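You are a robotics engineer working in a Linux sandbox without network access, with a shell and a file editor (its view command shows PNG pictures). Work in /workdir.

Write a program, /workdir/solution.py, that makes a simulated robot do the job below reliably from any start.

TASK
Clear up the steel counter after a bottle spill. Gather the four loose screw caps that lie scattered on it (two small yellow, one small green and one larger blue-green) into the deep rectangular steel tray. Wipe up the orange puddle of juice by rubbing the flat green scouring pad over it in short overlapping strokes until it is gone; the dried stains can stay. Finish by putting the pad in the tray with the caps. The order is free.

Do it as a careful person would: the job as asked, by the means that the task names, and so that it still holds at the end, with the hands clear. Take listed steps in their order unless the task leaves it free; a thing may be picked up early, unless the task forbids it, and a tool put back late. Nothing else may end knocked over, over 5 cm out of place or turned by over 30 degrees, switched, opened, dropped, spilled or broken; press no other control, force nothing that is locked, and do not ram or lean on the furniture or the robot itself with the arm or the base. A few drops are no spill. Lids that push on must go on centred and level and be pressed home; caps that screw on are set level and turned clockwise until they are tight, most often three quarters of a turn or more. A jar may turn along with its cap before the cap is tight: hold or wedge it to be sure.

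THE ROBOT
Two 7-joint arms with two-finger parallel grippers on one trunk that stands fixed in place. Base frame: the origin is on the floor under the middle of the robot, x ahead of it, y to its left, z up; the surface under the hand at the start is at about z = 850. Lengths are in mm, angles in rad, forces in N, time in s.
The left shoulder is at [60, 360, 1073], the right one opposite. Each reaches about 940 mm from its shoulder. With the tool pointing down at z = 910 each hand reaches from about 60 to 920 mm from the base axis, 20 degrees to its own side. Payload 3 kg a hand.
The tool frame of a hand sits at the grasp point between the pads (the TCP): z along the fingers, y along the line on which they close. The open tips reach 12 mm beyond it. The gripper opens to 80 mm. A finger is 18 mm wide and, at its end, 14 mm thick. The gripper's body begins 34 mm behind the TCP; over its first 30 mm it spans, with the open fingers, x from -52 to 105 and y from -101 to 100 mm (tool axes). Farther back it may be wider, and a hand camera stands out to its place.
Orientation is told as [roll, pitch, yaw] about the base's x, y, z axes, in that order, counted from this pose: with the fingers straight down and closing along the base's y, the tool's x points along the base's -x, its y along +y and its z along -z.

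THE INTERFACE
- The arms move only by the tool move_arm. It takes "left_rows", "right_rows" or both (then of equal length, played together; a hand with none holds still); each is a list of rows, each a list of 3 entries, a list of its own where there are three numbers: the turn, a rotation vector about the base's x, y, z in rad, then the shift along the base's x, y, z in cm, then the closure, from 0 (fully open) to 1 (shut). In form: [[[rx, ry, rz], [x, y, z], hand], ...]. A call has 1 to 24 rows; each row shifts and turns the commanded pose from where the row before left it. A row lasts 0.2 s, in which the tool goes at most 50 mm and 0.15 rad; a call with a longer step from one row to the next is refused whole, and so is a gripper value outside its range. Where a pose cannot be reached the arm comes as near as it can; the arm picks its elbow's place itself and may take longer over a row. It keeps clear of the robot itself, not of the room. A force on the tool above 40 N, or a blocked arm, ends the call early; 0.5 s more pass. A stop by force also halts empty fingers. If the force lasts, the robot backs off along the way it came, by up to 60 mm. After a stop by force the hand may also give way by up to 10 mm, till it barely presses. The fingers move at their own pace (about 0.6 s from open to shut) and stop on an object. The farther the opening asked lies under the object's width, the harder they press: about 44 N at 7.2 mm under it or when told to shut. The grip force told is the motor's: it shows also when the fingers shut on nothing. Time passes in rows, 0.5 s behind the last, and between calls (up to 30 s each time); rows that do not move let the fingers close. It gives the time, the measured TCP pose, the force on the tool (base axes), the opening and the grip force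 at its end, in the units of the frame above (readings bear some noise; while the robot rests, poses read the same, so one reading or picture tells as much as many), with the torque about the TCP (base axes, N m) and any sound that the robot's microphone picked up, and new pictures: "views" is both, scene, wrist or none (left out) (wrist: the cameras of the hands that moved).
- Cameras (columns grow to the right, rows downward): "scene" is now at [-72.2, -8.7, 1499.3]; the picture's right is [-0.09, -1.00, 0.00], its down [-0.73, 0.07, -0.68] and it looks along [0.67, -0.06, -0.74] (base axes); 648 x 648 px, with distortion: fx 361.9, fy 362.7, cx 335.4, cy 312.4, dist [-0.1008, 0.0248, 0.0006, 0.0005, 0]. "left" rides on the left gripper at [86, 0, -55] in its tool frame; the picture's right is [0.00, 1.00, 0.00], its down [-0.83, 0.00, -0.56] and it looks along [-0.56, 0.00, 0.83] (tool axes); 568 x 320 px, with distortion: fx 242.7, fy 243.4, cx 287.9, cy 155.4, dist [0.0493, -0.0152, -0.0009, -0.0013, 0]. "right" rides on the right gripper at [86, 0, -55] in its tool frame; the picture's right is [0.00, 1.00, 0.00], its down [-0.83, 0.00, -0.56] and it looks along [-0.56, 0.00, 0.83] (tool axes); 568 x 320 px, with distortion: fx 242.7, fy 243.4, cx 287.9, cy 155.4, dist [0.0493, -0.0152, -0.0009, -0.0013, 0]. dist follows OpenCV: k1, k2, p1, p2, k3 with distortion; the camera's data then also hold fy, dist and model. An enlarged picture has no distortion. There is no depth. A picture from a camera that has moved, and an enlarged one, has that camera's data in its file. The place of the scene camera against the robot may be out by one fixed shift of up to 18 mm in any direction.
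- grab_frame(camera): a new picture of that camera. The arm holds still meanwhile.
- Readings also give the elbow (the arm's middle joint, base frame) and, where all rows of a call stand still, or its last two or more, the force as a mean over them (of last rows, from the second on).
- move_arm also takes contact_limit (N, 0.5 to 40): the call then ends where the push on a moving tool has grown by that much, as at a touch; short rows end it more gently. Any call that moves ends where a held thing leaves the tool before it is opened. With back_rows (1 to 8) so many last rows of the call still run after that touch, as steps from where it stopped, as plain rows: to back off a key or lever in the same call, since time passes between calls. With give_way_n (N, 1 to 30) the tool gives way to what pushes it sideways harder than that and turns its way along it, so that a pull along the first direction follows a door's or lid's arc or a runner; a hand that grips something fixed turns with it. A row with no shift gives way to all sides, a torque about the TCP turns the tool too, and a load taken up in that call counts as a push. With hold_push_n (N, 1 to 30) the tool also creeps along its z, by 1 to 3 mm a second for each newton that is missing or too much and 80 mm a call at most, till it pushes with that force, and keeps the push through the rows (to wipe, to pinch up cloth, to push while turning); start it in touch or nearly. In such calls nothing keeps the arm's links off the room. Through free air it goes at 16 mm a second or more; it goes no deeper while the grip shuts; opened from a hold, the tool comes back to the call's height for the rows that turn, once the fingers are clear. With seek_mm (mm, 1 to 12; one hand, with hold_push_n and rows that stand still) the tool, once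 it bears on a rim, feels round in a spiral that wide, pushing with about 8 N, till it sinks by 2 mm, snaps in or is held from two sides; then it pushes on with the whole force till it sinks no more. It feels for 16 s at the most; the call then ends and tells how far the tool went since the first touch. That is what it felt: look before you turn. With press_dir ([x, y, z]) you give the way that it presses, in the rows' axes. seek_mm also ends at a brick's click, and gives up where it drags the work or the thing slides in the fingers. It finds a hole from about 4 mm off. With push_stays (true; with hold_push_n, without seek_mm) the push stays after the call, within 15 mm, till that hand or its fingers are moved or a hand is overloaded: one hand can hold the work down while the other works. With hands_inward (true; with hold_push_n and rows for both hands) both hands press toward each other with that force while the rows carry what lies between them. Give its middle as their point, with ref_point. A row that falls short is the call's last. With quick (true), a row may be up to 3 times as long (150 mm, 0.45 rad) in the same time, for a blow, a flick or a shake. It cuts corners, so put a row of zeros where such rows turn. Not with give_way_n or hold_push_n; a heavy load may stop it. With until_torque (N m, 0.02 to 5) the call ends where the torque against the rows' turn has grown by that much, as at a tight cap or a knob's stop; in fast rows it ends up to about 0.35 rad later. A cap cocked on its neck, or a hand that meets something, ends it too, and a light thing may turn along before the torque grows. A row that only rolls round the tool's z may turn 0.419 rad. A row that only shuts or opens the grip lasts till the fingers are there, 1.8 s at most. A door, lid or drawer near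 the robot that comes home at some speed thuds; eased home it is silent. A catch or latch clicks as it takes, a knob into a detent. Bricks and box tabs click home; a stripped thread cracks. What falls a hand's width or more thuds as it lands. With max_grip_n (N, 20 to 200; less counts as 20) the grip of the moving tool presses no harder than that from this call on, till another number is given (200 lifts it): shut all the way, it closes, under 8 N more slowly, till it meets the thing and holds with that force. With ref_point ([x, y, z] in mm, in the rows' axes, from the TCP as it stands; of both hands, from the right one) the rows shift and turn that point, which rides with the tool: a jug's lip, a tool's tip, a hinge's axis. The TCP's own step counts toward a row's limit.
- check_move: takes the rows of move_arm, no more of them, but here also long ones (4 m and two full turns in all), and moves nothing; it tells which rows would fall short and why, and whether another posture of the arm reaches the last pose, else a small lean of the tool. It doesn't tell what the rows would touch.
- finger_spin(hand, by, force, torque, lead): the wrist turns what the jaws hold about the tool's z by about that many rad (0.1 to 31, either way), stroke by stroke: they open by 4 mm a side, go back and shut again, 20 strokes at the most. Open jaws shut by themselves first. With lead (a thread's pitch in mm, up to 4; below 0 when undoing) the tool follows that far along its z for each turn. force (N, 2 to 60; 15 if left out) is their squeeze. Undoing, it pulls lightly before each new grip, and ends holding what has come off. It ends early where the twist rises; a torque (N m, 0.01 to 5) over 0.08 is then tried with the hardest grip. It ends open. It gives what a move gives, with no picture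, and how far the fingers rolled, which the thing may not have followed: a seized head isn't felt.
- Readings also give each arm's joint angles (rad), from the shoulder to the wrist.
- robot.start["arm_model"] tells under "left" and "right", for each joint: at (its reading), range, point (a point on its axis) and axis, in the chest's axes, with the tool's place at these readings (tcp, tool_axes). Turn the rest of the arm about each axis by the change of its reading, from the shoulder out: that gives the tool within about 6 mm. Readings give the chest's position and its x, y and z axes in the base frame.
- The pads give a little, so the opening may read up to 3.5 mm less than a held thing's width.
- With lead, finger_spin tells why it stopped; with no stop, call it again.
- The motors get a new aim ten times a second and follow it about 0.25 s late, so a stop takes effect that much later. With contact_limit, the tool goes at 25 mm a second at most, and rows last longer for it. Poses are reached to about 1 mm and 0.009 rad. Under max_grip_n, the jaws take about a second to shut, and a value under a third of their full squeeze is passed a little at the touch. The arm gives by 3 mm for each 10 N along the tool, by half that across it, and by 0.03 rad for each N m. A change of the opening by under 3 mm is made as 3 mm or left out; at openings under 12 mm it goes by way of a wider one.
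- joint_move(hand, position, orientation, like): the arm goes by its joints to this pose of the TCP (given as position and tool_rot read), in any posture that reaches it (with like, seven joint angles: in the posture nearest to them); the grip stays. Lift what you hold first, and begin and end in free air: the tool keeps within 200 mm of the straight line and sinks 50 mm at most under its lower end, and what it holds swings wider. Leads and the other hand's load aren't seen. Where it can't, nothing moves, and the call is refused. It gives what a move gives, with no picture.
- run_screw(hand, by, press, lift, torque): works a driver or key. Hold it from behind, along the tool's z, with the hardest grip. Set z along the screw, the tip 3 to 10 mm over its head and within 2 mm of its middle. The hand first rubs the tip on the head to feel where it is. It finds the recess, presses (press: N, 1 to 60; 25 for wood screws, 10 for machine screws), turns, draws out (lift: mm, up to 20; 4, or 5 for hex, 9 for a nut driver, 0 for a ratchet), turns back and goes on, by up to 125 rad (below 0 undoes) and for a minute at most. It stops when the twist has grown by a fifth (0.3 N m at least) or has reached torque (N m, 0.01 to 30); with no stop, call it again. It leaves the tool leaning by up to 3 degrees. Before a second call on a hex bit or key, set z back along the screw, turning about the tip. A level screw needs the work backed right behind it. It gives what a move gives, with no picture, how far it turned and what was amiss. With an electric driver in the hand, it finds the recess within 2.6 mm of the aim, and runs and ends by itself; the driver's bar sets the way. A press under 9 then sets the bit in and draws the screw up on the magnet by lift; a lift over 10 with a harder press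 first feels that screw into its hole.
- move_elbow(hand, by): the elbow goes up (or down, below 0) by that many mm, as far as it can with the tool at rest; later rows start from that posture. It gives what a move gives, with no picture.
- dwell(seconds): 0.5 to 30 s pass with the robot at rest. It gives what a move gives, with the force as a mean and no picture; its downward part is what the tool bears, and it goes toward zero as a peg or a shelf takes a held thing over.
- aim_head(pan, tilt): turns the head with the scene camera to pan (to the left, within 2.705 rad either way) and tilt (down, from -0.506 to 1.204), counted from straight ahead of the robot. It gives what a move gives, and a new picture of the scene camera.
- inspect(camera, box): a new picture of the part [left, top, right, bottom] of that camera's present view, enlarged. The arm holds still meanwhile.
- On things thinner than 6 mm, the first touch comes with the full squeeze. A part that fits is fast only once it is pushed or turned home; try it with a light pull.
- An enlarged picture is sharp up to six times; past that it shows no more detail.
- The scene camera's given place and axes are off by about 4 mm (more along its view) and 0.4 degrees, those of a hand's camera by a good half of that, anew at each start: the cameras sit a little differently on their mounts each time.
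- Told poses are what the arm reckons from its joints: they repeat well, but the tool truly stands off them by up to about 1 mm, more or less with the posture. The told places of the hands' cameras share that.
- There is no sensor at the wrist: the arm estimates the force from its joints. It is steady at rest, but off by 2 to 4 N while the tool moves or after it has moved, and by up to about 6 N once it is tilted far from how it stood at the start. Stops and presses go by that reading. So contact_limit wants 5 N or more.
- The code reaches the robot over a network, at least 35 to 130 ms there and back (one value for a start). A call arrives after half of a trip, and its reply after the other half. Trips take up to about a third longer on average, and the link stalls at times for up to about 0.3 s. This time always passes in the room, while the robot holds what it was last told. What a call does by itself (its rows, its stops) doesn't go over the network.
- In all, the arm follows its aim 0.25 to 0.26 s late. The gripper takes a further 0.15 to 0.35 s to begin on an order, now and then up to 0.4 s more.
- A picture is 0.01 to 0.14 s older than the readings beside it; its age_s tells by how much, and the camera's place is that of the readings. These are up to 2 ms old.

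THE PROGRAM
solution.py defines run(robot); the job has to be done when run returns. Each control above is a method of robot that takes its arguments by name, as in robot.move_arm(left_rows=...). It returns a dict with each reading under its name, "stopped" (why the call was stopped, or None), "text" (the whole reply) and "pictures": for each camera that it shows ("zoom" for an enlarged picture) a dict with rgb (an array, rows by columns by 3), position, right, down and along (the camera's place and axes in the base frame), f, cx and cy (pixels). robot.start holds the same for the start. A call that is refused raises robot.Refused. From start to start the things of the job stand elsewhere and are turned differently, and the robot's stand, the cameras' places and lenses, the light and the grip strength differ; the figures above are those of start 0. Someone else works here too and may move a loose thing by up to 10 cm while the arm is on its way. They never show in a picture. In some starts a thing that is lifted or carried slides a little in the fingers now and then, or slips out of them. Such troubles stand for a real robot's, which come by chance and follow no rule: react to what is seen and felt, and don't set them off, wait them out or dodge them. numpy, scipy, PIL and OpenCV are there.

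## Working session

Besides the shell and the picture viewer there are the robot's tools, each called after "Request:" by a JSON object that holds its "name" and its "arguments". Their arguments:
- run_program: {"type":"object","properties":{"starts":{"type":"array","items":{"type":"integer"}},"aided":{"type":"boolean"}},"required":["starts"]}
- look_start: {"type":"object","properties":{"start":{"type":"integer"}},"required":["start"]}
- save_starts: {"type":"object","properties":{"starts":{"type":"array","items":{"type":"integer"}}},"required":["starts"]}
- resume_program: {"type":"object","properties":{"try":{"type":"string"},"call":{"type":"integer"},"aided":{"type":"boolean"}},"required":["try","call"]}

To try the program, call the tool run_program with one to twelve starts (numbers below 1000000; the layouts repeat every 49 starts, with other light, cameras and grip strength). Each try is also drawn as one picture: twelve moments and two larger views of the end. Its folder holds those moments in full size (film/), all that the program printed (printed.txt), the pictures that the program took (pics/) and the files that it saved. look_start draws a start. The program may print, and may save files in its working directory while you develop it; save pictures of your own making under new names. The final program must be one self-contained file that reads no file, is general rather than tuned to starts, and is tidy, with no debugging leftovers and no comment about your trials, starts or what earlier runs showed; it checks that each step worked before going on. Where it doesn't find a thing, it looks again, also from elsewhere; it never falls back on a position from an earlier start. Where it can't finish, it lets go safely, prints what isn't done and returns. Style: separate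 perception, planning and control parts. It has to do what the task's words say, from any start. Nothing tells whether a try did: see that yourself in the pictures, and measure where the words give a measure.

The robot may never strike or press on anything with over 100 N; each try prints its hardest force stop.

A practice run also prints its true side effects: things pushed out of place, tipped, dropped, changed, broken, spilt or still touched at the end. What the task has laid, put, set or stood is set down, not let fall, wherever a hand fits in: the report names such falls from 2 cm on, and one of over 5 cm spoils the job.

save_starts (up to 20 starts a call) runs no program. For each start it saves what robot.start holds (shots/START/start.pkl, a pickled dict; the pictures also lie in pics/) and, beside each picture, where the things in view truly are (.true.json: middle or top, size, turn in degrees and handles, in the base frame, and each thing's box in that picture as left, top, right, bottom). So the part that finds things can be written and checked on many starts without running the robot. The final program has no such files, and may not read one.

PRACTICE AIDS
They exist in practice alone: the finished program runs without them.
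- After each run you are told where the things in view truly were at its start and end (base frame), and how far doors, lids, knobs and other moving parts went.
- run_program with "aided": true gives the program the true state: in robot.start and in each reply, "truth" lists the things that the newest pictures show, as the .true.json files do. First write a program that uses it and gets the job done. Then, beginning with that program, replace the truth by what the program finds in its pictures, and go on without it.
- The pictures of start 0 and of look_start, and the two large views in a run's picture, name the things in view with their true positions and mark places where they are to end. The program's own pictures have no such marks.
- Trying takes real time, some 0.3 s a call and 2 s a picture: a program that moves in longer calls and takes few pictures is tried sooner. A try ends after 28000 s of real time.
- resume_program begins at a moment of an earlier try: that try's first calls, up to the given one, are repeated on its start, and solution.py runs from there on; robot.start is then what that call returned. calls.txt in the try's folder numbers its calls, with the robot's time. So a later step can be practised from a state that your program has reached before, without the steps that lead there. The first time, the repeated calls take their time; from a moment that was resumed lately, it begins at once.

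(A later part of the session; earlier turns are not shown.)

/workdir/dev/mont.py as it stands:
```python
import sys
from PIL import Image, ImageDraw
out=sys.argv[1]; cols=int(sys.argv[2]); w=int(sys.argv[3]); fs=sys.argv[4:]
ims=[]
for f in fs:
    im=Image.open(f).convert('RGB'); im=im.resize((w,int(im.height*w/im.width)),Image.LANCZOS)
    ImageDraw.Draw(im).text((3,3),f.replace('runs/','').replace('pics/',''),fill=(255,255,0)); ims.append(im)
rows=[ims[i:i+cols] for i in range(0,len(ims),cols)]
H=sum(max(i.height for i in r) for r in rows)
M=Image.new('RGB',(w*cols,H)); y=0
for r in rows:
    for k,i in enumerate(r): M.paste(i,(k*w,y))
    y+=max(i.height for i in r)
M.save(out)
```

```bash
cd /workdir; ls -d runs/*; for d in $(ls -d runs/* | tail -3); do stat -c '%n %y' $d/solution.py $d/printed.txt; done; cut -c1-220 runs/005*/printed.txt
```

```text
runs/003_start0
runs/004_start0
runs/005_start0
runs/005_start11
runs/005_start25
runs/005_start0/solution.py 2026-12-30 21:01:46.302109117 +0000
runs/005_start0/printed.txt 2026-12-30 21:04:35.711553356 +0000
runs/005_start11/solution.py 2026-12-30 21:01:45.124993547 +0000
runs/005_start11/printed.txt 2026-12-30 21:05:34.643555510 +0000
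runs/005_start25/solution.py 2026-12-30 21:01:44.787106428 +0000
runs/005_start25/printed.txt 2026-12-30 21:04:44.143553664 +0000
  # tray fit Tray[ 525.3 -147.4]156.2 1.43 1.00
[8] t=4.3 l Pose[ 415.2  162.5 1180.3]y-20l-14 F=[ 1.1 -0.6 -0.6] w=14.4 g=0.1  
      T lid[341, 80, 855] steel[515, -147, 900] lid[371, -400, 855] lid[471, -410, 861] lid[441, 90, 855] scour[600, 170, 855]
[8] t=4.3 r Pose[ 416.3 -457.  1180.1]y20l-14 F=[-1.3 -0.3  0.1] w=14.0 g=0.2  
      T lid[341, 80, 855] steel[515, -147, 900] lid[371, -400, 855] lid[471, -410, 861] lid[441, 90, 855] scour[600, 170, 855]
  # tray fit Tray[ 516.  -149.6]155.9 1.19 0.95
  # tray fit Tray[ 524.9 -147.5]156.2 1.46 1.00
  # survey Tray[ 516.  -149.6]155.9 stored [] loose [yellow[435.2  89.2]0.85 green[337.   79.2]0.77 teal[ 462.9 -411.9]0.50 yellow[ 370.2 -403.4]0.92 green[243.8  74.4]0.89] Pad[607.  174.9]98.1/0.87 [451.6 225.5] [-8.9 
[14] t=8.4 r Pose[ 462.  -413.   994.8]y86l0 F=[-0.6 -1.5  2.3] w=74.2 g=0.0  
      T lid[341, 80, 855] steel[515, -147, 900] lid[371, -400, 855] lid[471, -410, 861] lid[441, 90, 855] scour[600, 170, 855]
  # tray fit Tray[ 516.3 -149.5]156.3 1.48 1.00
  # tray check scene 1.50
  # hover teal[ 470.7 -414. ]0.74 Pose[ 470.7 -414.   863. ]y86l0 45.62
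[18] t=11.5 r Pose[ 470.2 -413.8  899.6]y86l0 F=[-0.6 -1.4  1.8] w=74.2 g=0.0  
      T lid[341, 80, 855] steel[515, -147, 900] lid[371, -400, 855] lid[471, -410, 861] lid[441, 90, 855] scour[600, 170, 855]
  # near teal[ 470.8 -415. ]0.80
[20] t=14.2 r Pose[ 471.7 -414.6  862.8]y86l0 F=[ 0.4 -0.4  0.8] w=74.2 g=0.1 cont8.0 
[24] t=16.6 r Pose[ 471.6 -414.6  862.6]y86l-0 F=[-0.5 -0.4  1. ] w=47.0 g=21.8 max_25.0 
      T lid[341, 80, 855] steel[515, -147, 900] lid[371, -400, 855] lid[472, -410, 861] lid[441, 90, 855] scour[600, 170, 855]
  # rest Pose[ 546.9 -119.6  864. ]y66l0 20.30 455.12
[33] t=20.8 r Pose[ 547.5 -120.6  995. ]y66l0 F=[-0.1 -0.7  0.5] w=47.0 g=21.7  
      T lid[341, 80, 855] steel[515, -147, 900] lid[371, -400, 855] lid[549, -117, 993]tilt1 lid[441, 90, 855] scour[600, 170, 855]
  # tray fit Tray[ 515.5 -149.5]156.2 1.56 0.72
  # tray check scene 1.30
[38] t=24.2 r Pose[ 547.  -119.   908.7]y66l0 F=[-0.5 -1.6  0. ] w=47.0 g=22.2  
[42] t=27.4 r Pose[ 546.9 -118.6  866.5]y66l-0 F=[-0.6 -1.8  1.1] w=46.8 g=21.8 cont8.0 stopped in row 12 (right hand): the force on the tool changed by as much as was asked; the
[44] t=28.6 r Pose[ 546.9 -118.6  866.5]y66l-0 F=[-0.6 -1.8  1.2] w=60.8 g=0.0  
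[46] t=30.5 r Pose[ 546.7 -119.7  995.2]y66l-0 F=[-0.1 -1.1  0.8] w=60.8 g=0.1  
      T lid[341, 80, 855] steel[515, -147, 900] lid[371, -400, 855] lid[548, -114, 865] lid[441, 90, 855] scour[600, 170, 855]
  # placed [teal[ 548.5 -116.4]0.86]
[49] t=32.7 r Pose[ 369.3 -404.1  995. ]y86l1 F=[-0.4 -0.8  1. ] w=52.8 g=0.1  
      T lid[341, 80, 855] steel[515, -147, 900] lid[371, -400, 855] lid[548, -114, 865] lid[441, 90, 855] scour[600, 170, 855]
  # tray fit Tray[ 516.  -149.3]156.3 1.48 1.00
  # tray check scene 1.30
  # hover yellow[ 370.1 -403.7]0.92 Pose[ 370.1 -403.7  863. ]y86l0 75.69
[53] t=36.1 r Pose[ 370.8 -403.7  888.8]y86l-0 F=[-1.4 -1.1  0.3] w=52.8 g=0.1  
      T lid[341, 80, 855] steel[515, -147, 900] lid[371, -400, 855] lid[548, -114, 865] lid[441, 90, 855] scour[600, 170, 855]
  # near yellow[ 370.5 -403.8]0.91
[56] t=38.5 r Pose[ 371.3 -403.8  862.3]y86l0 F=[-2.  -0.6  2.7] w=53.0 g=0.1 cont8.0 stopped in row 7 (right hand): the force on the tool changed by as much as was asked; the 
[60] t=41.0 r Pose[ 371.3 -403.9  862.3]y86l0 F=[-1.9 -0.8  2.1] w=26.4 g=21.6 max_25.0 
      T lid[341, 80, 855] steel[515, -147, 900] lid[371, -400, 856] lid[548, -114, 865] lid[441, 90, 855] scour[600, 170, 855]
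  # rest Pose[ 450.2 -120.2  864. ]y156l0 11.30 370.15
[70] t=45.8 r Pose[ 449.4 -120.3  994.7]y156l-0 F=[-0.5 -1.3 -0.3] w=26.0 g=25.6  
      T lid[341, 80, 855] steel[515, -147, 900] lid[446, -119, 986] lid[548, -114, 865] lid[441, 90, 855] scour[600, 170, 855]
  # tray fit Tray[ 512.7 -149.7]155.3 1.49 0.57
  # tray check scene 5.10
[77] t=49.2 r Pose[ 451.1 -119.8  909.8]y156l0 F=[-0.8 -0.9  0. ] w=26.0 g=25.1  
[82] t=52.5 r Pose[ 450.5 -119.1  868.2]y156l0 F=[-1.  -2.7  0.9] w=26.0 g=25.1 cont8.0 stopped in row 12 (right hand): the force on the tool changed by as much as was asked; the
[85] t=53.8 r Pose[ 450.4 -119.1  868.1]y156l0 F=[-0.9 -2.9 -0.1] w=40.0 g=0.2  
[87] t=55.6 r Pose[ 450.  -120.9  995.2]y156l-0 F=[-0.7 -2.2  0.5] w=40.0 g=0.0  
      T lid[341, 80, 855] steel[515, -147, 900] lid[447, -117, 859] lid[548, -114, 865] lid[441, 90, 855] scour[600, 170, 855]
  # placed [yellow[ 446.9 -118.2]0.91]
[91] t=60.0 r Pose[ 406.2 -458.7 1179.5]y20l-14 F=[-0.7  0.  -0.4] w=40.0 g=0.0  
[96] t=62.2 l Pose[336.8  79.4 995.5]y-64l-0 F=[-0.1  2.  -1.8] w=53.4 g=0.1  
      T lid[341, 80, 855] steel[515, -147, 900] lid[447, -117, 859] lid[548, -114, 865] lid[441, 90, 855] scour[600, 170, 855]
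  # tray fit Tray[ 516.2 -149.4]156.2 1.46 0.97
  # tray check scene 1.20
  # hover green[337.9  83.8]0.88 Pose[337.9  83.8 863. ]y-64l0 40.34
[100] t=65.6 l Pose[338.1  84.  887.9]y-64l-0 F=[ 0.8 -0.9  0.6] w=53.4 g=0.1  
      T lid[341, 80, 855] steel[515, -147, 900] lid[447, -117, 859] lid[548, -114, 865] lid[441, 90, 855] scour[600, 170, 855]
  # near green[339.2  83.6]0.86
[103] t=67.6 l Pose[339.2  82.8 863.3]y-64l-0 F=[-0.6 -0.4 -0.7] w=53.4 g=0.0 cont8.0 
[107] t=70.0 l Pose[339.4  82.7 863.4]y-64l-0 F=[-0.5 -0.4 -0.8] w=26.4 g=22.3 max_25.0 
      T lid[341, 80, 856] steel[515, -147, 900] lid[447, -117, 859] lid[548, -114, 865] lid[441, 90, 855]
  # rest Pose[ 514.2 -192.6  864. ]y-114l0 20.30 627.40
[115] t=74.0 l Pose[ 514.  -192.2  994.6]y-114l0 F=[0.6 0.9 0. ] w=26.4 g=22.2  
      T lid[513, -195, 987] steel[515, -147, 900] lid[447, -117, 859] lid[548, -114, 865] lid[441, 90, 855] scour[600, 170, 855]
  # tray fit Tray[ 514.7 -149.8]155.9 1.53 0.68
  # tray check scene 1.30
[120] t=76.7 l Pose[ 514.1 -192.1  908.7]y-114l0 F=[-0.4  0.   0. ] w=26.4 g=21.3  
[125] t=79.7 l Pose[ 514.8 -192.3  867. ]y-114l0 F=[ 1.1 -1.3  3.8] w=26.4 g=21.9 cont8.0 
[129] t=81.3 l Pose[ 514.8 -192.3  866.9]y-114l0 F=[ 0.1 -1.   0.1] w=40.2 g=0.1  
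[131] t=83.2 l Pose[ 513.1 -192.9  993.2]y-114l-0 F=[ 0.7 -1.  -0.4] w=40.2 g=0.0  
      T lid[513, -195, 859] steel[515, -147, 900] lid[447, -117, 859] lid[548, -114, 865] lid[441, 90, 855] scour[600, 170, 855]
  # placed [green[ 513.5 -191.1]0.89]
[134] t=86.0 l Pose[434.2 105.1 994.9]y-84l7 F=[ 1.7 -1.7 -0.6] w=53.2 g=0.1  
      T lid[513, -195, 859] steel[515, -147, 900] lid[447, -117, 859] lid[548, -114, 865] lid[441, 90, 855] scour[600, 170, 855]
  # tray fit Tray[ 515.9 -149.4]156.2 1.43 1.00
  # tray check scene 0.90
  # hover yellow[439.3  95.3]0.89 Pose[439.3  95.3 863. ]y-84l0 16.58
[138] t=90.1 l Pose[439.2  95.6 888.7]y-84l0 F=[-0.1 -1.   0.8] w=53.2 g=0.0  
      T lid[513, -195, 859] steel[515, -147, 900] lid[447, -117, 859] lid[548, -114, 865] lid[441, 90, 855] scour[600, 170, 855]
  # near yellow[440.2  93.9]0.89
[140] t=92.2 l Pose[440.1  94.4 863.1]y-84l0 F=[ 0.  -0.8  2. ] w=53.2 g=0.0 cont8.0 
[143] t=94.5 l Pose[440.2  94.4 863.1]y-84l0 F=[-0.1 -0.9  2. ] w=26.4 g=21.5 max_25.0 
      T lid[513, -195, 859] steel[515, -147, 900] lid[447, -117, 859] lid[548, -114, 865] lid[441, 90, 856] scour[600, 170, 855]
  # rest Pose[ 498.1 -150.3  864. ]y-114l0 15.30 584.64
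[149] t=98.0 l Pose[ 497.5 -151.   994.2]y-114l-0 F=[ 0.1  0.2 -0.3] w=26.4 g=21.8  
      T lid[513, -195, 859] steel[515, -147, 900] lid[447, -117, 859] lid[548, -114, 865] lid[496, -155, 987] scour[600, 170, 855]
  # tray fit Tray[ 514.9 -149.6]155.9 1.49 0.71
  # tray check scene 1.10
[153] t=100.7 l Pose[ 498.4 -149.7  909.1]y-114l0 F=[ 1.9 -1.   0. ] w=26.4 g=21.4  
[158] t=104.1 l Pose[ 498.7 -150.9  866.9]y-114l0 F=[0.5 0.2 0.3] w=26.4 g=21.2 cont8.0 stopped in row 12 (left hand): the force on the tool changed by as much as was asked; the 
[160] t=105.1 l Pose[ 498.7 -150.9  866.8]y-114l0 F=[0.5 0.1 0.2] w=40.4 g=0.0  
[162] t=106.9 l Pose[ 497.8 -150.3  995.8]y-114l0 F=[ 2.8 -1.4  0.5] w=40.4 g=0.0  
      T lid[513, -195, 859] steel[515, -147, 900] lid[447, -117, 859] lid[548, -114, 865] lid[497, -155, 859] scour[600, 170, 855]
  # placed [yellow[ 497.8 -150.8]0.92]
[168] t=111.0 l Pose[ 405.6  160.2 1179.3]y-20l-15 F=[ 0.5 -1.6  0.1] w=15.6 g=0.0  
      T lid[513, -195, 859] steel[515, -147, 900] lid[447, -117, 859] lid[548, -114, 865] lid[497, -155, 859] scour[600, 170, 855]
[168] t=111.0 r Pose[ 406.1 -460.2 1180.4]y20l-14 F=[-0.6 -1.2 -0.2] w=14.0 g=0.0  
      T lid[513, -195, 859] steel[515, -147, 900] lid[447, -117, 859] lid[548, -114, 865] lid[497, -155, 859] scour[600, 170, 855]
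  # tray fit Tray[ 512.9 -151.3]156.1 1.25 0.96
  # tray fit Tray[ 516.5 -149.5]156.3 1.43 1.00
  # survey Tray[ 512.9 -151.3]156.1 stored [yellow[ 442.4 -121.9]0.87 yellow[ 493.9 -161.6]0.84 green[ 509.6 -201.9]0.84 teal[ 544.8 -118.8]0.79] loose [green[240.4  72.1]0.85] Pad[603.3 173.6]98.4/0.86 [451.6 225.5] [-1
The job is done.
  # tray fit Tray[ 612.7 -250.6]7.6 1.10 1.00
[6] t=3.1 l Pose[ 501.9   59.8 1180.1]y-20l-14 F=[0.1 0.7 0.4] w=13.9 g=0.0  
      T lid[381, 30, 855] steel[590, -254, 900] lid[411, -450, 855] lid[511, -460, 861] lid[481, 40, 855] scour[650, 120, 855]
[6] t=3.1 r Pose[ 502.5 -560.5 1180. ]y20l-14 F=[ 0.3  4.4 -1.1] w=13.9 g=0.0  
      T lid[381, 30, 855] steel[590, -254, 900] lid[411, -450, 855] lid[511, -460, 861] lid[481, 40, 855] scour[650, 120, 855]
  # tray fit Tray[ 586.7 -254.2]7.4 1.26 0.98
  # tray fit Tray[ 612.4 -250.6]7.6 1.12 1.00
  # survey Tray[ 586.7 -254.2]7.4 stored [] loose [yellow[476.   38.8]0.84 green[377.5  29.1]0.74 yellow[ 406.2 -454.3]0.91 teal[ 504.9 -463.5]0.83 green[274.4  37. ]0.89] Pad[645.5 118.6]98.0/0.91 [495.3 182.2] [-25.7  
[12] t=6.6 r Pose[ 507.5 -479.1  995.3]y97l7 F=[0.5 0.5 3.2] w=74.2 g=0.0  
      T lid[381, 30, 855] steel[590, -254, 900] lid[411, -450, 855] lid[511, -460, 861] lid[481, 40, 855] scour[650, 120, 855]
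  # tray fit Tray[ 586.7 -254.1]7.5 1.14 1.00
  # tray check scene 0.40
  # hover teal[ 511.6 -464.9]0.63 Pose[ 511.6 -464.9  863. ]y97l0 14.85
[16] t=9.8 r Pose[ 511.3 -465.2  898.9]y97l0 F=[0.3 0.9 0.5] w=74.2 g=0.1  
      T lid[381, 30, 855] steel[590, -254, 900] lid[411, -450, 855] lid[511, -460, 861] lid[481, 40, 855] scour[650, 120, 855]
  # near teal[ 511.6 -463.4]0.83
[19] t=12.2 r Pose[ 511.5 -463.1  862.3]y97l-0 F=[ 0.5  2.  -0.1] w=74.2 g=0.1 cont8.0 
[22] t=14.0 r Pose[ 511.5 -463.1  862.2]y97l-0 F=[ 0.4  1.9 -0.1] w=47.4 g=25.2 max_25.0 
      T lid[381, 30, 855] steel[590, -254, 900] lid[411, -450, 855] lid[511, -460, 861] lid[481, 40, 855] scour[650, 120, 855]
  # rest Pose[ 565.7 -216.5  864. ]y97l0 20.30 437.70
[28] t=17.4 r Pose[ 565.2 -216.   995. ]y97l-0 F=[ 0.6  0.6 -1.1] w=47.4 g=24.2  
      T lid[381, 30, 855] steel[590, -254, 900] lid[411, -450, 855] lid[565, -213, 994] lid[481, 40, 855] scour[650, 120, 855]
  # tray fit Tray[ 586.4 -253.5]7.6 1.08 0.76
  # tray check scene 1.40
[33] t=20.0 r Pose[ 566.1 -217.7  908.6]y97l-0 F=[ 0.3  2.  -0.6] w=47.4 g=24.4  
[37] t=23.0 r Pose[ 566.4 -216.6  866. ]y97l-0 F=[-1.6  1.4  4.1] w=47.4 g=25.0 cont8.0 
[40] t=24.2 r Pose[ 567.4 -216.2  865.9]y97l-0 F=[0.2 2.1 4.3] w=61.3 g=0.1  
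[42] t=26.0 r Pose[ 563.9 -216.3  993.8]y97l-0 F=[ 1.5  2.2 -2.7] w=61.3 g=0.0  
      T lid[381, 30, 855] steel[590, -254, 900] lid[411, -450, 855] lid[566, -213, 865] lid[481, 40, 855] scour[650, 120, 855]
  # placed [teal[ 566.5 -216.5]0.85]
[45] t=28.1 r Pose[ 406.5 -454.4  994.6]y57l1 F=[1.  2.6 0. ] w=53.4 g=0.0  
      T lid[381, 30, 855] steel[590, -254, 900] lid[411, -450, 855] lid[566, -213, 865] lid[481, 40, 855] scour[650, 120, 855]
  # tray fit Tray[ 584.3 -262.1]7.6 0.94 1.00
  # tray check scene 9.10
  # hover yellow[ 408.5 -454. ]0.95 Pose[ 408.5 -454.   863. ]y57l0 21.27
[49] t=31.4 r Pose[ 408.5 -454.2  888.8]y57l-1 F=[1.4 1.2 2. ] w=53.4 g=0.1  
      T lid[381, 30, 855] steel[590, -254, 900] lid[411, -450, 855] lid[566, -213, 865] lid[481, 40, 855] scour[650, 120, 855]
  # near yellow[ 409.8 -451.8]0.95
[51] t=33.4 r Pose[ 410.2 -452.3  862.9]y58l0 F=[0.5 2.1 1.6] w=53.4 g=0.1 cont8.0 
[54] t=35.4 r Pose[ 410.3 -452.3  862.8]y58l0 F=[0.4 2.2 1.7] w=26.4 g=23.9 max_25.0 
      T lid[381, 30, 855] steel[590, -254, 900] lid[412, -451, 856] lid[566, -213, 865] lid[481, 40, 855] scour[650, 120, 855]
  # rest Pose[ 658.1 -244.9  864. ]y7l0 11.30 521.11
[62] t=39.1 r Pose[ 657.9 -243.5  994.5]y7l-0 F=[ 0.7  1.1 -1.3] w=26.4 g=23.8  
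      T lid[381, 30, 855] steel[590, -254, 900] lid[660, -243, 987] lid[566, -213, 865] lid[481, 40, 855] scour[650, 120, 855]
  # tray fit Tray[ 589.5 -253.9]7.5 1.12 0.81
  # tray check scene 3.10
[67] t=41.8 r Pose[ 657.8 -246.1  909.1]y7l-0 F=[ 0.9  0.8 -0.4] w=26.4 g=24.5  
[72] t=45.1 r Pose[ 657.9 -245.   866.4]y7l-0 F=[1.6 2.8 1.1] w=26.4 g=24.6 cont8.0 stopped in row 12 (right hand): the force on the tool changed by as much as was asked; the
[75] t=46.5 r Pose[ 657.9 -245.   866.4]y7l-0 F=[1.5 2.8 0.9] w=40.4 g=0.2  
[77] t=48.3 r Pose[ 657.2 -245.1  994.4]y7l-0 F=[ 0.6  1.7 -1.4] w=40.4 g=0.1  
      T lid[381, 30, 855] steel[590, -254, 900] lid[660, -245, 859] lid[566, -213, 865] lid[481, 40, 855] scour[650, 120, 855]
  # placed [yellow[ 657.4 -245.6]0.96]
[80] t=51.7 r Pose[ 478.7 -563.1 1180.3]y20l-14 F=[ 0.9  0.5 -2.9] w=40.4 g=0.0  
[85] t=54.3 l Pose[377.6  28.8 994.9]y-93l-0 F=[ 0.2 -0.3  1.4] w=52.9 g=0.1  
      T lid[381, 30, 855] steel[590, -254, 900] lid[660, -245, 859] lid[566, -213, 865] lid[481, 40, 855] scour[650, 120, 855]
  # tray fit Tray[ 587.3 -262.2]7.7 0.94 1.00
  # tray check scene 9.00
  # hover green[378.4  33. ]0.87 Pose[378.4  33.  863. ]y-93l0 110.24
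[89] t=57.6 l Pose[378.4  32.5 887.7]y-92l-0 F=[0.9 0.  2. ] w=52.9 g=0.0  
      T lid[381, 30, 855] steel[590, -254, 900] lid[660, -245, 859] lid[566, -213, 865] lid[481, 40, 855] scour[650, 120, 855]
  # near None
[90] t=59.2 l Pose[378.   33.6 996.2]y-93l0 F=[-0.1 -0.5 -0.1] w=52.9 g=0.0  
[93] t=60.0 l Pose[379.   32.6 995.3]y-93l-0 F=[0.9 0.4 0.4] w=52.9 g=0.1  
      T lid[381, 30, 855] steel[590, -254, 900] lid[660, -245, 859] lid[566, -213, 865] lid[481, 40, 855] scour[650, 120, 855]
  # tray fit Tray[ 587.6 -262.5]7.7 0.97 1.00
  # tray check scene 9.30
  # hover green[378.6  33.2]0.87 Pose[378.6  33.2 863. ]y-93l0 110.42
[97] t=63.3 l Pose[378.2  33.3 887.3]y-93l0 F=[ 0.5 -0.6  1.2] w=52.9 g=0.1  
      T lid[381, 30, 855] steel[590, -254, 900] lid[660, -245, 859] lid[566, -213, 865] lid[481, 40, 855] scour[650, 120, 855]
  # near None
< truncated lines 188-297 >
... 40, 855] scour[650, 120, 855]
[190] t=136.2 r Pose[ 476.3 -563.9 1180. ]y20l-14 F=[0.5 1.4 0.5] w=13.3 g=0.0  
      T lid[381, 30, 855] steel[590, -254, 900] lid[660, -245, 859] lid[566, -213, 865] lid[481, 40, 855] scour[650, 120, 855]
  # tray fit Tray[ 585.8 -253.4]7.4 1.42 0.97
  # tray fit Tray[ 586.5 -253.6]7.5 0.96 1.00
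  # survey Tray[ 585.8 -253.4]7.4 stored [yellow[ 656.8 -247.8]0.90 teal[ 561.5 -214.2]0.51] loose [yellow[475.6  38.8]0.87 green[376.8  28.9]0.75 green[272.9  46.5]0.86] Pad[650.  141.5]98.3/0.82 [495.3 182.2] [-27.4   
[195] t=139.5 l Pose[376.1  28.6 994.9]y-93l0 F=[1.4 0.5 2.8] w=52.9 g=0.1  
      T lid[381, 30, 855] steel[590, -254, 900] lid[660, -245, 859] lid[566, -213, 865] lid[481, 40, 855] scour[650, 120, 855]
  # tray fit Tray[ 585.5 -252.8]7.8 0.97 1.00
  # tray check scene 1.80
  # hover green[378.6  32.8]0.88 Pose[378.6  32.8 863. ]y-93l0 109.26
[199] t=142.8 l Pose[379.4  32.2 888.6]y-92l-0 F=[ 0.7 -0.9  1.5] w=52.9 g=0.1  
      T lid[381, 30, 855] steel[590, -254, 900] lid[660, -245, 859] lid[566, -213, 865] lid[481, 40, 855] scour[650, 120, 855]
  # near None
[200] t=144.7 l Pose[378.   32.7 995.6]y-92l-0 F=[-1.5 -1.7  0.7] w=52.9 g=0.1  
[202] t=145.5 l Pose[379.2  32.7 995. ]y-93l0 F=[0.1 0.6 0.4] w=52.9 g=0.1  
      T lid[381, 30, 855] steel[590, -254, 900] lid[660, -245, 859] lid[566, -213, 865] lid[481, 40, 855] scour[650, 120, 855]
  # tray fit Tray[ 585.6 -253.4]7.6 0.93 1.00
  # tray check scene 0.70
  # hover green[378.6  33.2]0.87 Pose[378.6  33.2 863. ]y-93l0 109.64
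[206] t=148.8 l Pose[378.1  33.3 887.4]y-92l0 F=[-1.4 -0.2  2.6] w=52.9 g=0.1  
      T lid[381, 30, 855] steel[590, -254, 900] lid[660, -245, 859] lid[566, -213, 865] lid[481, 40, 855] scour[650, 120, 855]
  # near None
[208] t=150.4 l Pose[378.2  33.9 995.5]y-92l0 F=[-0.9  0.4  0.2] w=52.9 g=0.0  
[210] t=151.2 l Pose[379.1  32.8 994.5]y-93l-0 F=[0.1 0.4 0.6] w=52.9 g=0.1  
      T lid[381, 30, 855] steel[590, -254, 900] lid[660, -245, 859] lid[566, -213, 865] lid[481, 40, 855] scour[650, 120, 855]
  # tray fit Tray[ 585.6 -253.2]7.7 0.96 1.00
  # tray check scene 1.10
  # hover green[378.5  33.7]0.87 Pose[378.5  33.7 863. ]y-93l0 110.16
[214] t=154.5 l Pose[378.6  33.6 888.7]y-92l0 F=[-0.9  0.   3.5] w=52.9 g=0.0  
      T lid[381, 30, 855] steel[590, -254, 900] lid[660, -245, 859] lid[566, -213, 865] lid[481, 40, 855] scour[650, 120, 855]
  # near None
[215] t=156.1 l Pose[378.5  34.  994.9]y-93l-0 F=[-0.2 -0.4 -0.7] w=52.9 g=0.1  
[217] t=156.9 l Pose[378.3  33.7 995. ]y-93l-0 F=[-0.2  0.  -0.5] w=52.9 g=0.1  
      T lid[381, 30, 855] steel[590, -254, 900] lid[660, -245, 859] lid[566, -213, 865] lid[481, 40, 855] scour[650, 120, 855]
  # tray fit Tray[ 585.7 -253.2]7.7 0.96 1.00
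  # tray check scene 1.10
  # hover green[378.8  33.2]0.87 Pose[378.8  33.2 863. ]y-93l0 109.60
[221] t=160.2 l Pose[378.9  33.3 888.3]y-92l-0 F=[-1.3  0.7  1.9] w=52.9 g=0.0  
      T lid[381, 30, 855] steel[590, -254, 900] lid[660, -245, 859] lid[566, -213, 865] lid[481, 40, 855] scour[650, 120, 855]
  # near None
[223] t=161.9 l Pose[379.   33.3 995. ]y-93l0 F=[ 0.4  0.8 -0.9] w=52.9 g=0.0  
Trying again: the green cap does not keep its place.
[227] t=164.4 l Pose[ 475.8   56.6 1181. ]y-20l-14 F=[0.4 1.2 0.2] w=13.9 g=0.0  
      T lid[381, 30, 855] steel[590, -254, 900] lid[660, -245, 859] lid[566, -213, 865] lid[481, 40, 855] scour[650, 120, 855]
[227] t=164.4 r Pose[ 475.  -563.4 1180.3]y20l-14 F=[1.1 2.5 0.1] w=13.3 g=0.1  
      T lid[381, 30, 855] steel[590, -254, 900] lid[660, -245, 859] lid[566, -213, 865] lid[481, 40, 855] scour[650, 120, 855]
  # tray fit Tray[ 586.4 -254.2]7.4 1.39 0.96
  # tray fit Tray[ 585.7 -253.4]7.6 0.95 1.00
  # survey Tray[ 586.4 -254.2]7.4 stored [yellow[ 657.8 -248.7]0.89 teal[ 562.7 -215.2]0.52] loose [yellow[475.8  38.5]0.89 green[377.4  28.2]0.71 green[274.   45.7]0.86] Pad[650.8 140.7]98.2/0.82 [495.3 182.2] [-26.7   
Not done: a yellow cap is not in the tray; a green cap is not in the tray; the puddle is not wiped up; the pad is not in the tray.
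  # tray fit Tray[ 423.5 -221.6]7.4 1.26 1.00
[8] t=3.9 l Pose[ 313.    88.9 1179.9]y-20l-14 F=[-0.1 -0.3  1. ] w=13.8 g=0.0  
      T lid[317, 80, 855] steel[430, -215, 900] lid[347, -400, 855] lid[447, -410, 861] lid[417, 90, 855] scour[600, 170, 855]
[8] t=3.9 r Pose[ 312.7 -531.8 1178.5]y20l-14 F=[ 1.1  2.3 -0.2] w=14.2 g=0.1  
      T lid[317, 80, 855] steel[430, -215, 900] lid[347, -400, 855] lid[447, -410, 861] lid[417, 90, 855] scour[600, 170, 855]
  # tray fit Tray[ 436.5 -265.8]8.1 1.07 0.92
  # tray fit Tray[ 424.7 -221.5]7.3 1.28 1.00
  # survey Tray[ 436.5 -265.8]8.1 stored [] loose [yellow[411.4  89.8]0.86 green[314.1  80.3]0.71 yellow[ 343.4 -406.6]0.91 teal[ 436.2 -420.7]0.56 green[551.2 115. ]0.48 green[239.6  71.3]0.85] Pad[600.8 170.5]97.7/0.86
Trying again: no grasp reaches the teal cap.
[12] t=5.6 l Pose[ 326.2   44.4 1179.6]y-20l-14 F=[-0.2  1.2 -0.2] w=13.8 g=0.1  
      T lid[317, 80, 855] steel[430, -215, 900] lid[347, -400, 855] lid[447, -410, 861] lid[417, 90, 855] scour[600, 170, 855]
[12] t=5.6 r Pose[ 326.5 -575.5 1181.6]y20l-15 F=[-0.9  0.9  0. ] w=14.2 g=0.1  
      T lid[317, 80, 855] steel[430, -215, 900] lid[347, -400, 855] lid[447, -410, 861] lid[417, 90, 855] scour[600, 170, 855]
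  # tray fit Tray[ 430.7 -203.3]6.8 1.16 0.92
  # tray fit Tray[ 424.4 -221.2]7.1 1.31 1.00
  # survey Tray[ 430.7 -203.3]6.8 stored [] loose [yellow[411.9  88.1]0.84 green[314.7  79. ]0.66 yellow[ 344.  -405.1]0.90 teal[ 441.6 -418.6]0.54 green[245.9  89.6]0.86] Pad[606.2 188.8]98.5/0.86 [447.6 220.5] [ 6.3 17
[14] t=7.2 l Pose[ 320.8  106.8 1179.6]y-20l-14 F=[-0.2 -1.7  0.1] w=13.8 g=0.1  
[18] t=10.0 r Pose[ 441.4 -418.2  994.9]y97l-0 F=[-1.  -0.5  1. ] w=74.6 g=0.0  
      T lid[317, 80, 855] steel[430, -215, 900] lid[347, -400, 855] lid[447, -410, 861] lid[417, 90, 855] scour[600, 170, 855]
  # tray fit Tray[ 431.1 -203.6]7.1 1.33 1.00
  # tray check scene 1.20
  # hover teal[ 450.3 -414.2]0.74 Pose[ 450.3 -414.2  863. ]y97l0 27.26
[22] t=13.1 r Pose[ 450.6 -414.5  899.4]y97l0 F=[0.5 0.6 1.5] w=74.6 g=0.0  
      T lid[317, 80, 855] steel[430, -215, 900] lid[347, -400, 855] lid[447, -410, 861] lid[417, 90, 855] scour[600, 170, 855]
  # near teal[ 451.2 -418.7]0.70
[25] t=15.7 r Pose[ 451.4 -418.7  863.2]y97l0 F=[ 1.3 -0.2  0.9] w=74.6 g=0.0 cont8.0 
[28] t=17.8 r Pose[ 451.2 -418.5  863.5]y97l0 F=[ 1.9 -0.2  0.9] w=46.7 g=23.2 max_25.0 
      T lid[317, 80, 855] steel[430, -215, 900] lid[347, -400, 855] lid[450, -409, 861] lid[417, 90, 855] scour[600, 170, 855]
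  # rest Pose[ 410.  -165.5  864. ]y97l0 20.30 312.29
[35] t=21.0 r Pose[ 409.3 -164.6  994.9]y97l-0 F=[ 0.6 -1.2  0.7] w=46.7 g=23.3  
      T lid[317, 80, 855] steel[430, -215, 900] lid[347, -400, 855] lid[409, -156, 992]tilt1 lid[417, 90, 855] scour[600, 170, 855]
  # tray fit Tray[ 431.1 -203.7]7.3 1.31 0.74
  # tray check scene 2.00
[39] t=23.7 r Pose[ 410.5 -166.   909.1]y97l-0 F=[ 1.2 -0.8  1.9] w=46.7 g=23.5  
[43] t=26.8 r Pose[ 410.5 -166.2  867.5]y97l-0 F=[-1.4 -1.2  6.4] w=46.7 g=23.7 cont8.0 stopped in row 12 (right hand): the force on the tool changed by as much as was asked; the
[45] t=27.9 r Pose[ 410.5 -166.2  867.5]y97l-0 F=[-0.1 -0.2  1.6] w=60.8 g=0.0  
[46] t=29.7 r Pose[ 410.  -165.6  994.4]y97l-0 F=[ 0.5  1.4 -0.2] w=60.8 g=0.1  
      T lid[317, 80, 855] steel[430, -215, 900] lid[347, -400, 855] lid[409, -157, 865] lid[417, 90, 855] scour[600, 170, 855]
  # placed [teal[ 412.7 -161.3]0.79]
[50] t=32.3 r Pose[ 346.8 -420.8  995.3]y97l7 F=[-1.1  1.9 -0.3] w=53.0 g=0.1  
      T lid[317, 80, 855] steel[430, -215, 900] lid[347, -400, 855] lid[409, -157, 865] lid[417, 90, 855] scour[600, 170, 855]
  # tray fit Tray[ 431.6 -203.5]7.1 1.30 1.00
  # tray check scene 1.80
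  # hover yellow[ 350.1 -403.3]0.94 Pose[ 350.1 -403.3  864.8]y97l14 21.57
[54] t=35.5 r Pose[ 350.3 -409.3  890.3]y97l14 F=[ 0.6 -1.1  1.9] w=53.0 g=0.0  
      T lid[317, 80, 855] steel[430, -215, 900] lid[347, -400, 855] lid[409, -157, 865] lid[417, 90, 855] scour[600, 170, 855]
  # near yellow[ 350.7 -409.6]0.87
[57] t=37.9 r Pose[ 354.  -435.2  993.4]y97l14 F=[-0.1  0.  -0.2] w=53.0 g=0.0  
[59] t=38.6 r Pose[ 353.7 -435.8  994.6]y97l14 F=[ 1.1  0.2 -1.2] w=53.0 g=0.0  
      T lid[317, 80, 855] steel[430, -215, 900] lid[347, -400, 855] lid[409, -157, 865] lid[417, 90, 855] scour[600, 170, 855]
  # tray fit Tray[ 431.2 -203.6]7.1 1.27 1.00
  # tray check scene 1.40
  # hover yellow[ 350.2 -404.5]0.94 Pose[ 350.2 -404.5  864. ]y97l7 15.14
[63] t=42.1 r Pose[ 350.8 -408.2  890.2]y97l7 F=[ 0.3 -1.2  0.3] w=53.0 g=0.0  
      T lid[317, 80, 855] steel[430, -215, 900] lid[347, -400, 855] lid[409, -157, 865] lid[417, 90, 855] scour[600, 170, 855]
  # near yellow[ 350.8 -407.9]0.89
[65] t=44.0 r Pose[ 350.8 -407.5  864.2]y97l7 F=[ 0.  -0.4  1.6] w=53.0 g=0.1 cont8.0 
[69] t=46.2 r Pose[ 350.8 -407.6  864.1]y97l7 F=[ 0.1 -0.4  1.5] w=26.4 g=22.8 max_25.0 
      T lid[317, 80, 855] steel[430, -215, 900] lid[350, -400, 856] lid[409, -157, 865] lid[417, 90, 855] scour[600, 170, 855]
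  # rest Pose[ 502.2 -194.7  864. ]y7l0 11.30 383.90
[79] t=51.5 r Pose[ 501.5 -195.8  995.5]y7l-0 F=[ 0.7 -0.3 -0.7] w=26.4 g=23.8  
      T lid[317, 80, 855] steel[430, -215, 900] lid[508, -195, 986]tilt7 lid[409, -157, 865] lid[417, 90, 855] scour[600, 170, 855]
  # tray fit Tray[ 431.3 -203.7]7.3 1.34 0.77
  # tray check scene 2.00
[84] t=54.2 r Pose[ 502.6 -195.   909.3]y7l-0 F=[1.5 0.4 2.1] w=26.4 g=23.2  
[89] t=57.2 r Pose[ 502.7 -195.   870.5]y7l-0 F=[-0.2  0.6  2. ] w=26.4 g=22.8 cont8.0 stopped in row 12 (right hand): the force on the tool changed by as much as was asked; the
[91] t=58.3 r Pose[ 502.7 -195.   870.5]y7l-0 F=[-0.1  1.3  1.6] w=40.3 g=0.2  
[94] t=59.9 r Pose[ 502.  -194.3  994.5]y7l-0 F=[ 0.5  1.1 -0.9] w=40.3 g=0.1  
      T lid[317, 80, 855] steel[430, -215, 900] lid[509, -194, 859] lid[409, -157, 865] lid[417, 90, 855] scour[600, 170, 855]
  # placed [yellow[ 507.4 -197.9]0.95]
[96] t=62.5 r Pose[ 320.9 -513.4 1181. ]y20l-14 F=[0.9 2.2 0.2] w=40.3 g=0.0  
[101] t=65.0 l Pose[314.8  78.5 995. ]y-93l-0 F=[-1.6  0.3  0.9] w=52.6 g=0.1  
      T lid[317, 80, 855] steel[430, -215, 900] lid[509, -194, 859] lid[409, -157, 865] lid[417, 90, 855] scour[600, 170, 855]
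  # tray fit Tray[ 430.9 -204. ]7.2 1.30 1.00
  # tray check scene 1.90
  # hover green[316.7  82.9]0.81 Pose[316.7  82.9 863. ]y-93l0 96.42
[105] t=68.4 l Pose[316.4  82.9 887.8]y-93l-0 F=[0.2 0.1 1.4] w=52.6 g=0.1  
      T lid[317, 80, 855] steel[430, -215, 900] lid[509, -194, 859] lid[409, -157, 865] lid[417, 90, 855] scour[600, 170, 855]
  # near green[317.5  88.9]0.79
[107] t=70.0 l Pose[316.8  82.6 996. ]y-93l0 F=[-0.2  0.4 -0.7] w=52.6 g=0.0  
[109] t=70.7 l Pose[317.1  83.5 994.4]y-93l0 F=[0.1 0.1 0.4] w=52.6 g=0.1  
      T lid[317, 80, 855] steel[430, -215, 900] lid[509, -194, 859] lid[409, -157, 865] lid[417, 90, 855] scour[600, 170, 855]
  # tray fit Tray[ 431.  -203.7]7.2 1.31 1.00
  # tray check scene 1.60
  # hover green[317.   84.6]0.81 Pose[317.   84.6 863. ]y-93l0 98.12
[112] t=74.0 l Pose[317.   84.5 888.2]y-93l-0 F=[-0.5 -0.6  1.9] w=52.6 g=0.0  
      T lid[317, 80, 855] steel[430, -215, 900] lid[509, -194, 859] lid[409, -157, 865] lid[417, 90, 855] scour[600, 170, 855]
  # near green[317.6  88.9]0.78
[114] t=76.0 l Pose[317.4  88.3 862.7]y-93l0 F=[-0.2  0.   0.5] w=52.6 g=0.2 cont8.0 
[118] t=78.1 l Pose[317.4  88.2 862.8]y-93l0 F=[-0.2  0.1  0.6] w=26.2 g=22.0 max_25.0 
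      T lid[317, 80, 856] steel[430, -215, 900] lid[509, -194, 859] lid[409, -157, 865] lid[417, 90, 855] scour[600, 170, 855]
  # rest Pose[ 419.6 -244.9  864. ]y-83l0 20.30 615.83
[126] t=81.8 l Pose[ 419.2 -243.7  994.4]y-83l-0 F=[ 0.   1.5 -0.1] w=26.2 g=22.7  
      T lid[420, -252, 987] steel[430, -215, 900] lid[509, -194, 859] lid[409, -157, 865] lid[417, 90, 855] scour[600, 170, 855]
  # tray fit Tray[ 428.6 -204. ]7.3 1.41 0.52
  # tray check scene 3.70
[130] t=84.4 l Pose[ 419.  -246.1  909.6]y-83l0 F=[ 0.8 -0.3  2.3] w=26.2 g=22.3  
[135] t=87.4 l Pose[ 419.3 -244.8  866.7]y-83l0 F=[-1.3  0.9  6.4] w=26.2 g=22.8 cont8.0 
[137] t=89.0 l Pose[ 419.3 -244.7  866.6]y-83l0 F=[-0.5 -0.2  1.3] w=40.2 g=0.0  
[139] t=90.7 l Pose[ 419.6 -244.1  992.5]y-84l-0 F=[-1.4 -0.8 -0.3] w=40.2 g=0.0  
      T lid[420, -253, 859] steel[430, -215, 900] lid[509, -194, 859] lid[409, -157, 865] lid[417, 90, 855] scour[600, 170, 855]
  # placed [green[ 419.7 -251.1]0.83]
[142] t=93.7 l Pose[411.6  87.1 994.4]y-93l-0 F=[-0.2  0.4 -0.2] w=53.1 g=0.0  
      T lid[420, -253, 859] steel[430, -215, 900] lid[509, -194, 859] lid[409, -157, 865] lid[417, 90, 855] scour[600, 170, 855]
  # tray fit Tray[ 430.8 -203.6]7.4 1.29 1.00
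  # tray check scene 1.90
  # hover yellow[416.6  93.8]0.85 Pose[416.6  93.8 863. ]y-93l0 95.42
[146] t=97.0 l Pose[416.5  93.5 888.3]y-93l0 F=[-1.4 -1.3  0.9] w=53.1 g=0.1  
      T lid[420, -253, 859] steel[430, -215, 900] lid[509, -194, 859] lid[409, -157, 865] lid[417, 90, 855] scour[600, 170, 855]
  # near yellow[417.2  98.2]0.79
[147] t=99.0 l Pose[417.3  98.9 863.5]y-93l0 F=[-1.1 -1.2  2.3] w=53.1 g=0.0 cont8.0 
[151] t=101.9 l Pose[417.4  98.9 863.5]y-93l0 F=[-1.  -1.2  2.1] w=26.2 g=23.1 max_25.0 
      T lid[420, -253, 859] steel[430, -215, 900] lid[509, -194, 859] lid[409, -157, 865] lid[417, 90, 856] scour[600, 170, 855]
  # rest Pose[ 448.5 -217.3  864. ]y-83l0 23.30 607.93
[159] t=105.5 l Pose[ 447.7 -216.7  995.3]y-83l-1 F=[-1.3  0.1 -0.7] w=26.2 g=22.6  
      T lid[420, -253, 859] steel[430, -215, 900] lid[509, -194, 859] lid[409, -157, 865] lid[448, -226, 987]tilt1 scour[600, 170, 855]
  # tray fit Tray[ 428.5 -203.3]7.9 1.41 0.60
  # tray check scene 5.40
[163] t=108.1 l Pose[ 448.6 -217.2  907.9]y-83l0 F=[0.2 0.5 1.5] w=26.2 g=22.3  
[168] t=110.9 l Pose[ 449.2 -217.5  867.3]y-83l0 F=[-0.8  0.7  6.6] w=26.2 g=22.9 cont8.0 
[171] t=112.5 l Pose[ 449.1 -217.5  867.3]y-83l0 F=[ 0.  -0.1  1.4] w=40.2 g=0.0  
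[173] t=114.2 l Pose[ 448.8 -217.5  991.9]y-83l-0 F=[-0.6 -0.8 -0.6] w=40.2 g=0.1  
      T lid[420, -253, 859] steel[430, -215, 900] lid[509, -194, 859] lid[409, -157, 865] lid[449, -227, 859] scour[600, 170, 855]
  # placed [yellow[ 449.4 -223.8]0.85]
[178] t=117.2 l Pose[ 320.5  106.9 1180.2]y-20l-14 F=[-0.2 -0.2 -1.5] w=13.1 g=0.0  
      T lid[420, -253, 859] steel[430, -215, 900] lid[509, -194, 859] lid[409, -157, 865] lid[449, -227, 859] scour[600, 170, 855]
[178] t=117.2 r Pose[ 320.4 -513.2 1180. ]y20l-14 F=[-0.1 -0.4 -0.9] w=13.4 g=0.0  
      T lid[420, -253, 859] steel[430, -215, 900] lid[509, -194, 859] lid[409, -157, 865] lid[449, -227, 859] scour[600, 170, 855]
  # tray fit Tray[ 437.3 -259.8]7.9 1.00 0.92
  # tray fit Tray[ 430.7 -203.6]7.3 1.31 1.00
  # survey Tray[ 437.3 -259.8]7.9 stored [yellow[ 444.7 -221.7]0.87 green[ 416.  -247.2]0.86 yellow[ 505.3 -201.5]0.89 teal[ 406.  -166.1]0.84 yellow[ 516.8 -181.6]0.81] loose [green[245.7  89.8]0.86 teal[ 415.1 -143.7]0
The job is done.
```

```bash
cd /workdir; ls runs/005_start25/pics/*.png | xargs -n1 basename | tr '\n' ' '; echo; ls runs/005_start11/pics/*.png | xargs -n1 basename | tr '\n' ' ' | cut -c1-900; echo; cat runs/005_start25/pics/001_left.json; echo; cat runs/005_start11/pics/001_left.json
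```

```text
000_left.png 000_right.png 000_scene.png 001_left.png 001_right.png 001_scene.png 002_left.png 002_right.png 002_scene.png 004_right.png 004_scene.png 005_right.png 008_right.png 009_right.png 009_scene.png 014_right.png 015_right.png 015_scene.png 016_right.png 019_right.png 019_scene.png 020_right.png 023_right.png 024_right.png 024_scene.png 029_right.png 032_left.png 032_scene.png 033_left.png 035_left.png 035_scene.png 036_left.png 039_left.png 040_left.png 040_scene.png 045_left.png 046_left.png 046_scene.png 047_left.png 050_left.png 051_left.png 051_scene.png 056_left.png 057_left.png 057_right.png 057_scene.png 
000_left.png 000_right.png 000_scene.png 001_left.png 001_right.png 001_scene.png 002_right.png 002_scene.png 003_right.png 006_right.png 007_right.png 007_scene.png 012_right.png 013_right.png 013_scene.png 014_right.png 017_right.png 018_right.png 018_scene.png 023_right.png 026_left.png 026_scene.png 027_left.png 029_left.png 029_scene.png 030_left.png 032_left.png 032_scene.png 033_left.png 035_left.png 035_scene.png 036_left.png 038_left.png 038_right.png 038_scene.png 039_left.png 039_scene.png 040_left.png 042_left.png 042_scene.png 043_left.png 045_left.png 045_scene.png 046_left.png 048_left.png 048_scene.png 049_left.png 051_left.png 051_right.png 051_scene.png 052_left.png 052_scene.png 053_left.png 055_left.png 055_scene.png 056_left.png 058_left.png 058_scene.png 059_left.png 061_left.png 061_scene.png 062_left.png 064_left.png 064_right.png 064_scene.png 065_left.png 065_sc

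{"position": [248.6, 112.9, 1253.6], "right": [0.3438, 0.939, -0.0011], "down": [0.8832, -0.323, 0.3399], "along": [0.3189, -0.1179, -0.9405], "f": 242.7, "cx": 287.9, "cy": 155.4, "fy": 243.4, "dist": [0.0493, -0.0152, -0.0009, -0.0013, 0], "model": "radial", "age_s": 0.116}
{"position": [436.1, 83.3, 1254.1], "right": [0.3424, 0.9395, -0.0037], "down": [0.883, -0.3205, 0.3428], "along": [0.3209, -0.1207, -0.9394], "f": 242.7, "cx": 287.9, "cy": 155.4, "fy": 243.4, "dist": [0.0493, -0.0152, -0.0009, -0.0013, 0], "model": "radial", "age_s": 0.041}
```

```bash
cd /workdir; P=runs/005_start25/pics; Q=runs/005_start11/pics; python3 dev/mont.py dev/a.png 3 568 $P/001_left.png $P/001_right.png $P/004_right.png $P/005_right.png $P/032_left.png $P/033_left.png $P/039_left.png $P/040_left.png $P/019_right.png $Q/026_left.png $Q/027_left.png $Q/001_left.png
```

```text
(no output)
```

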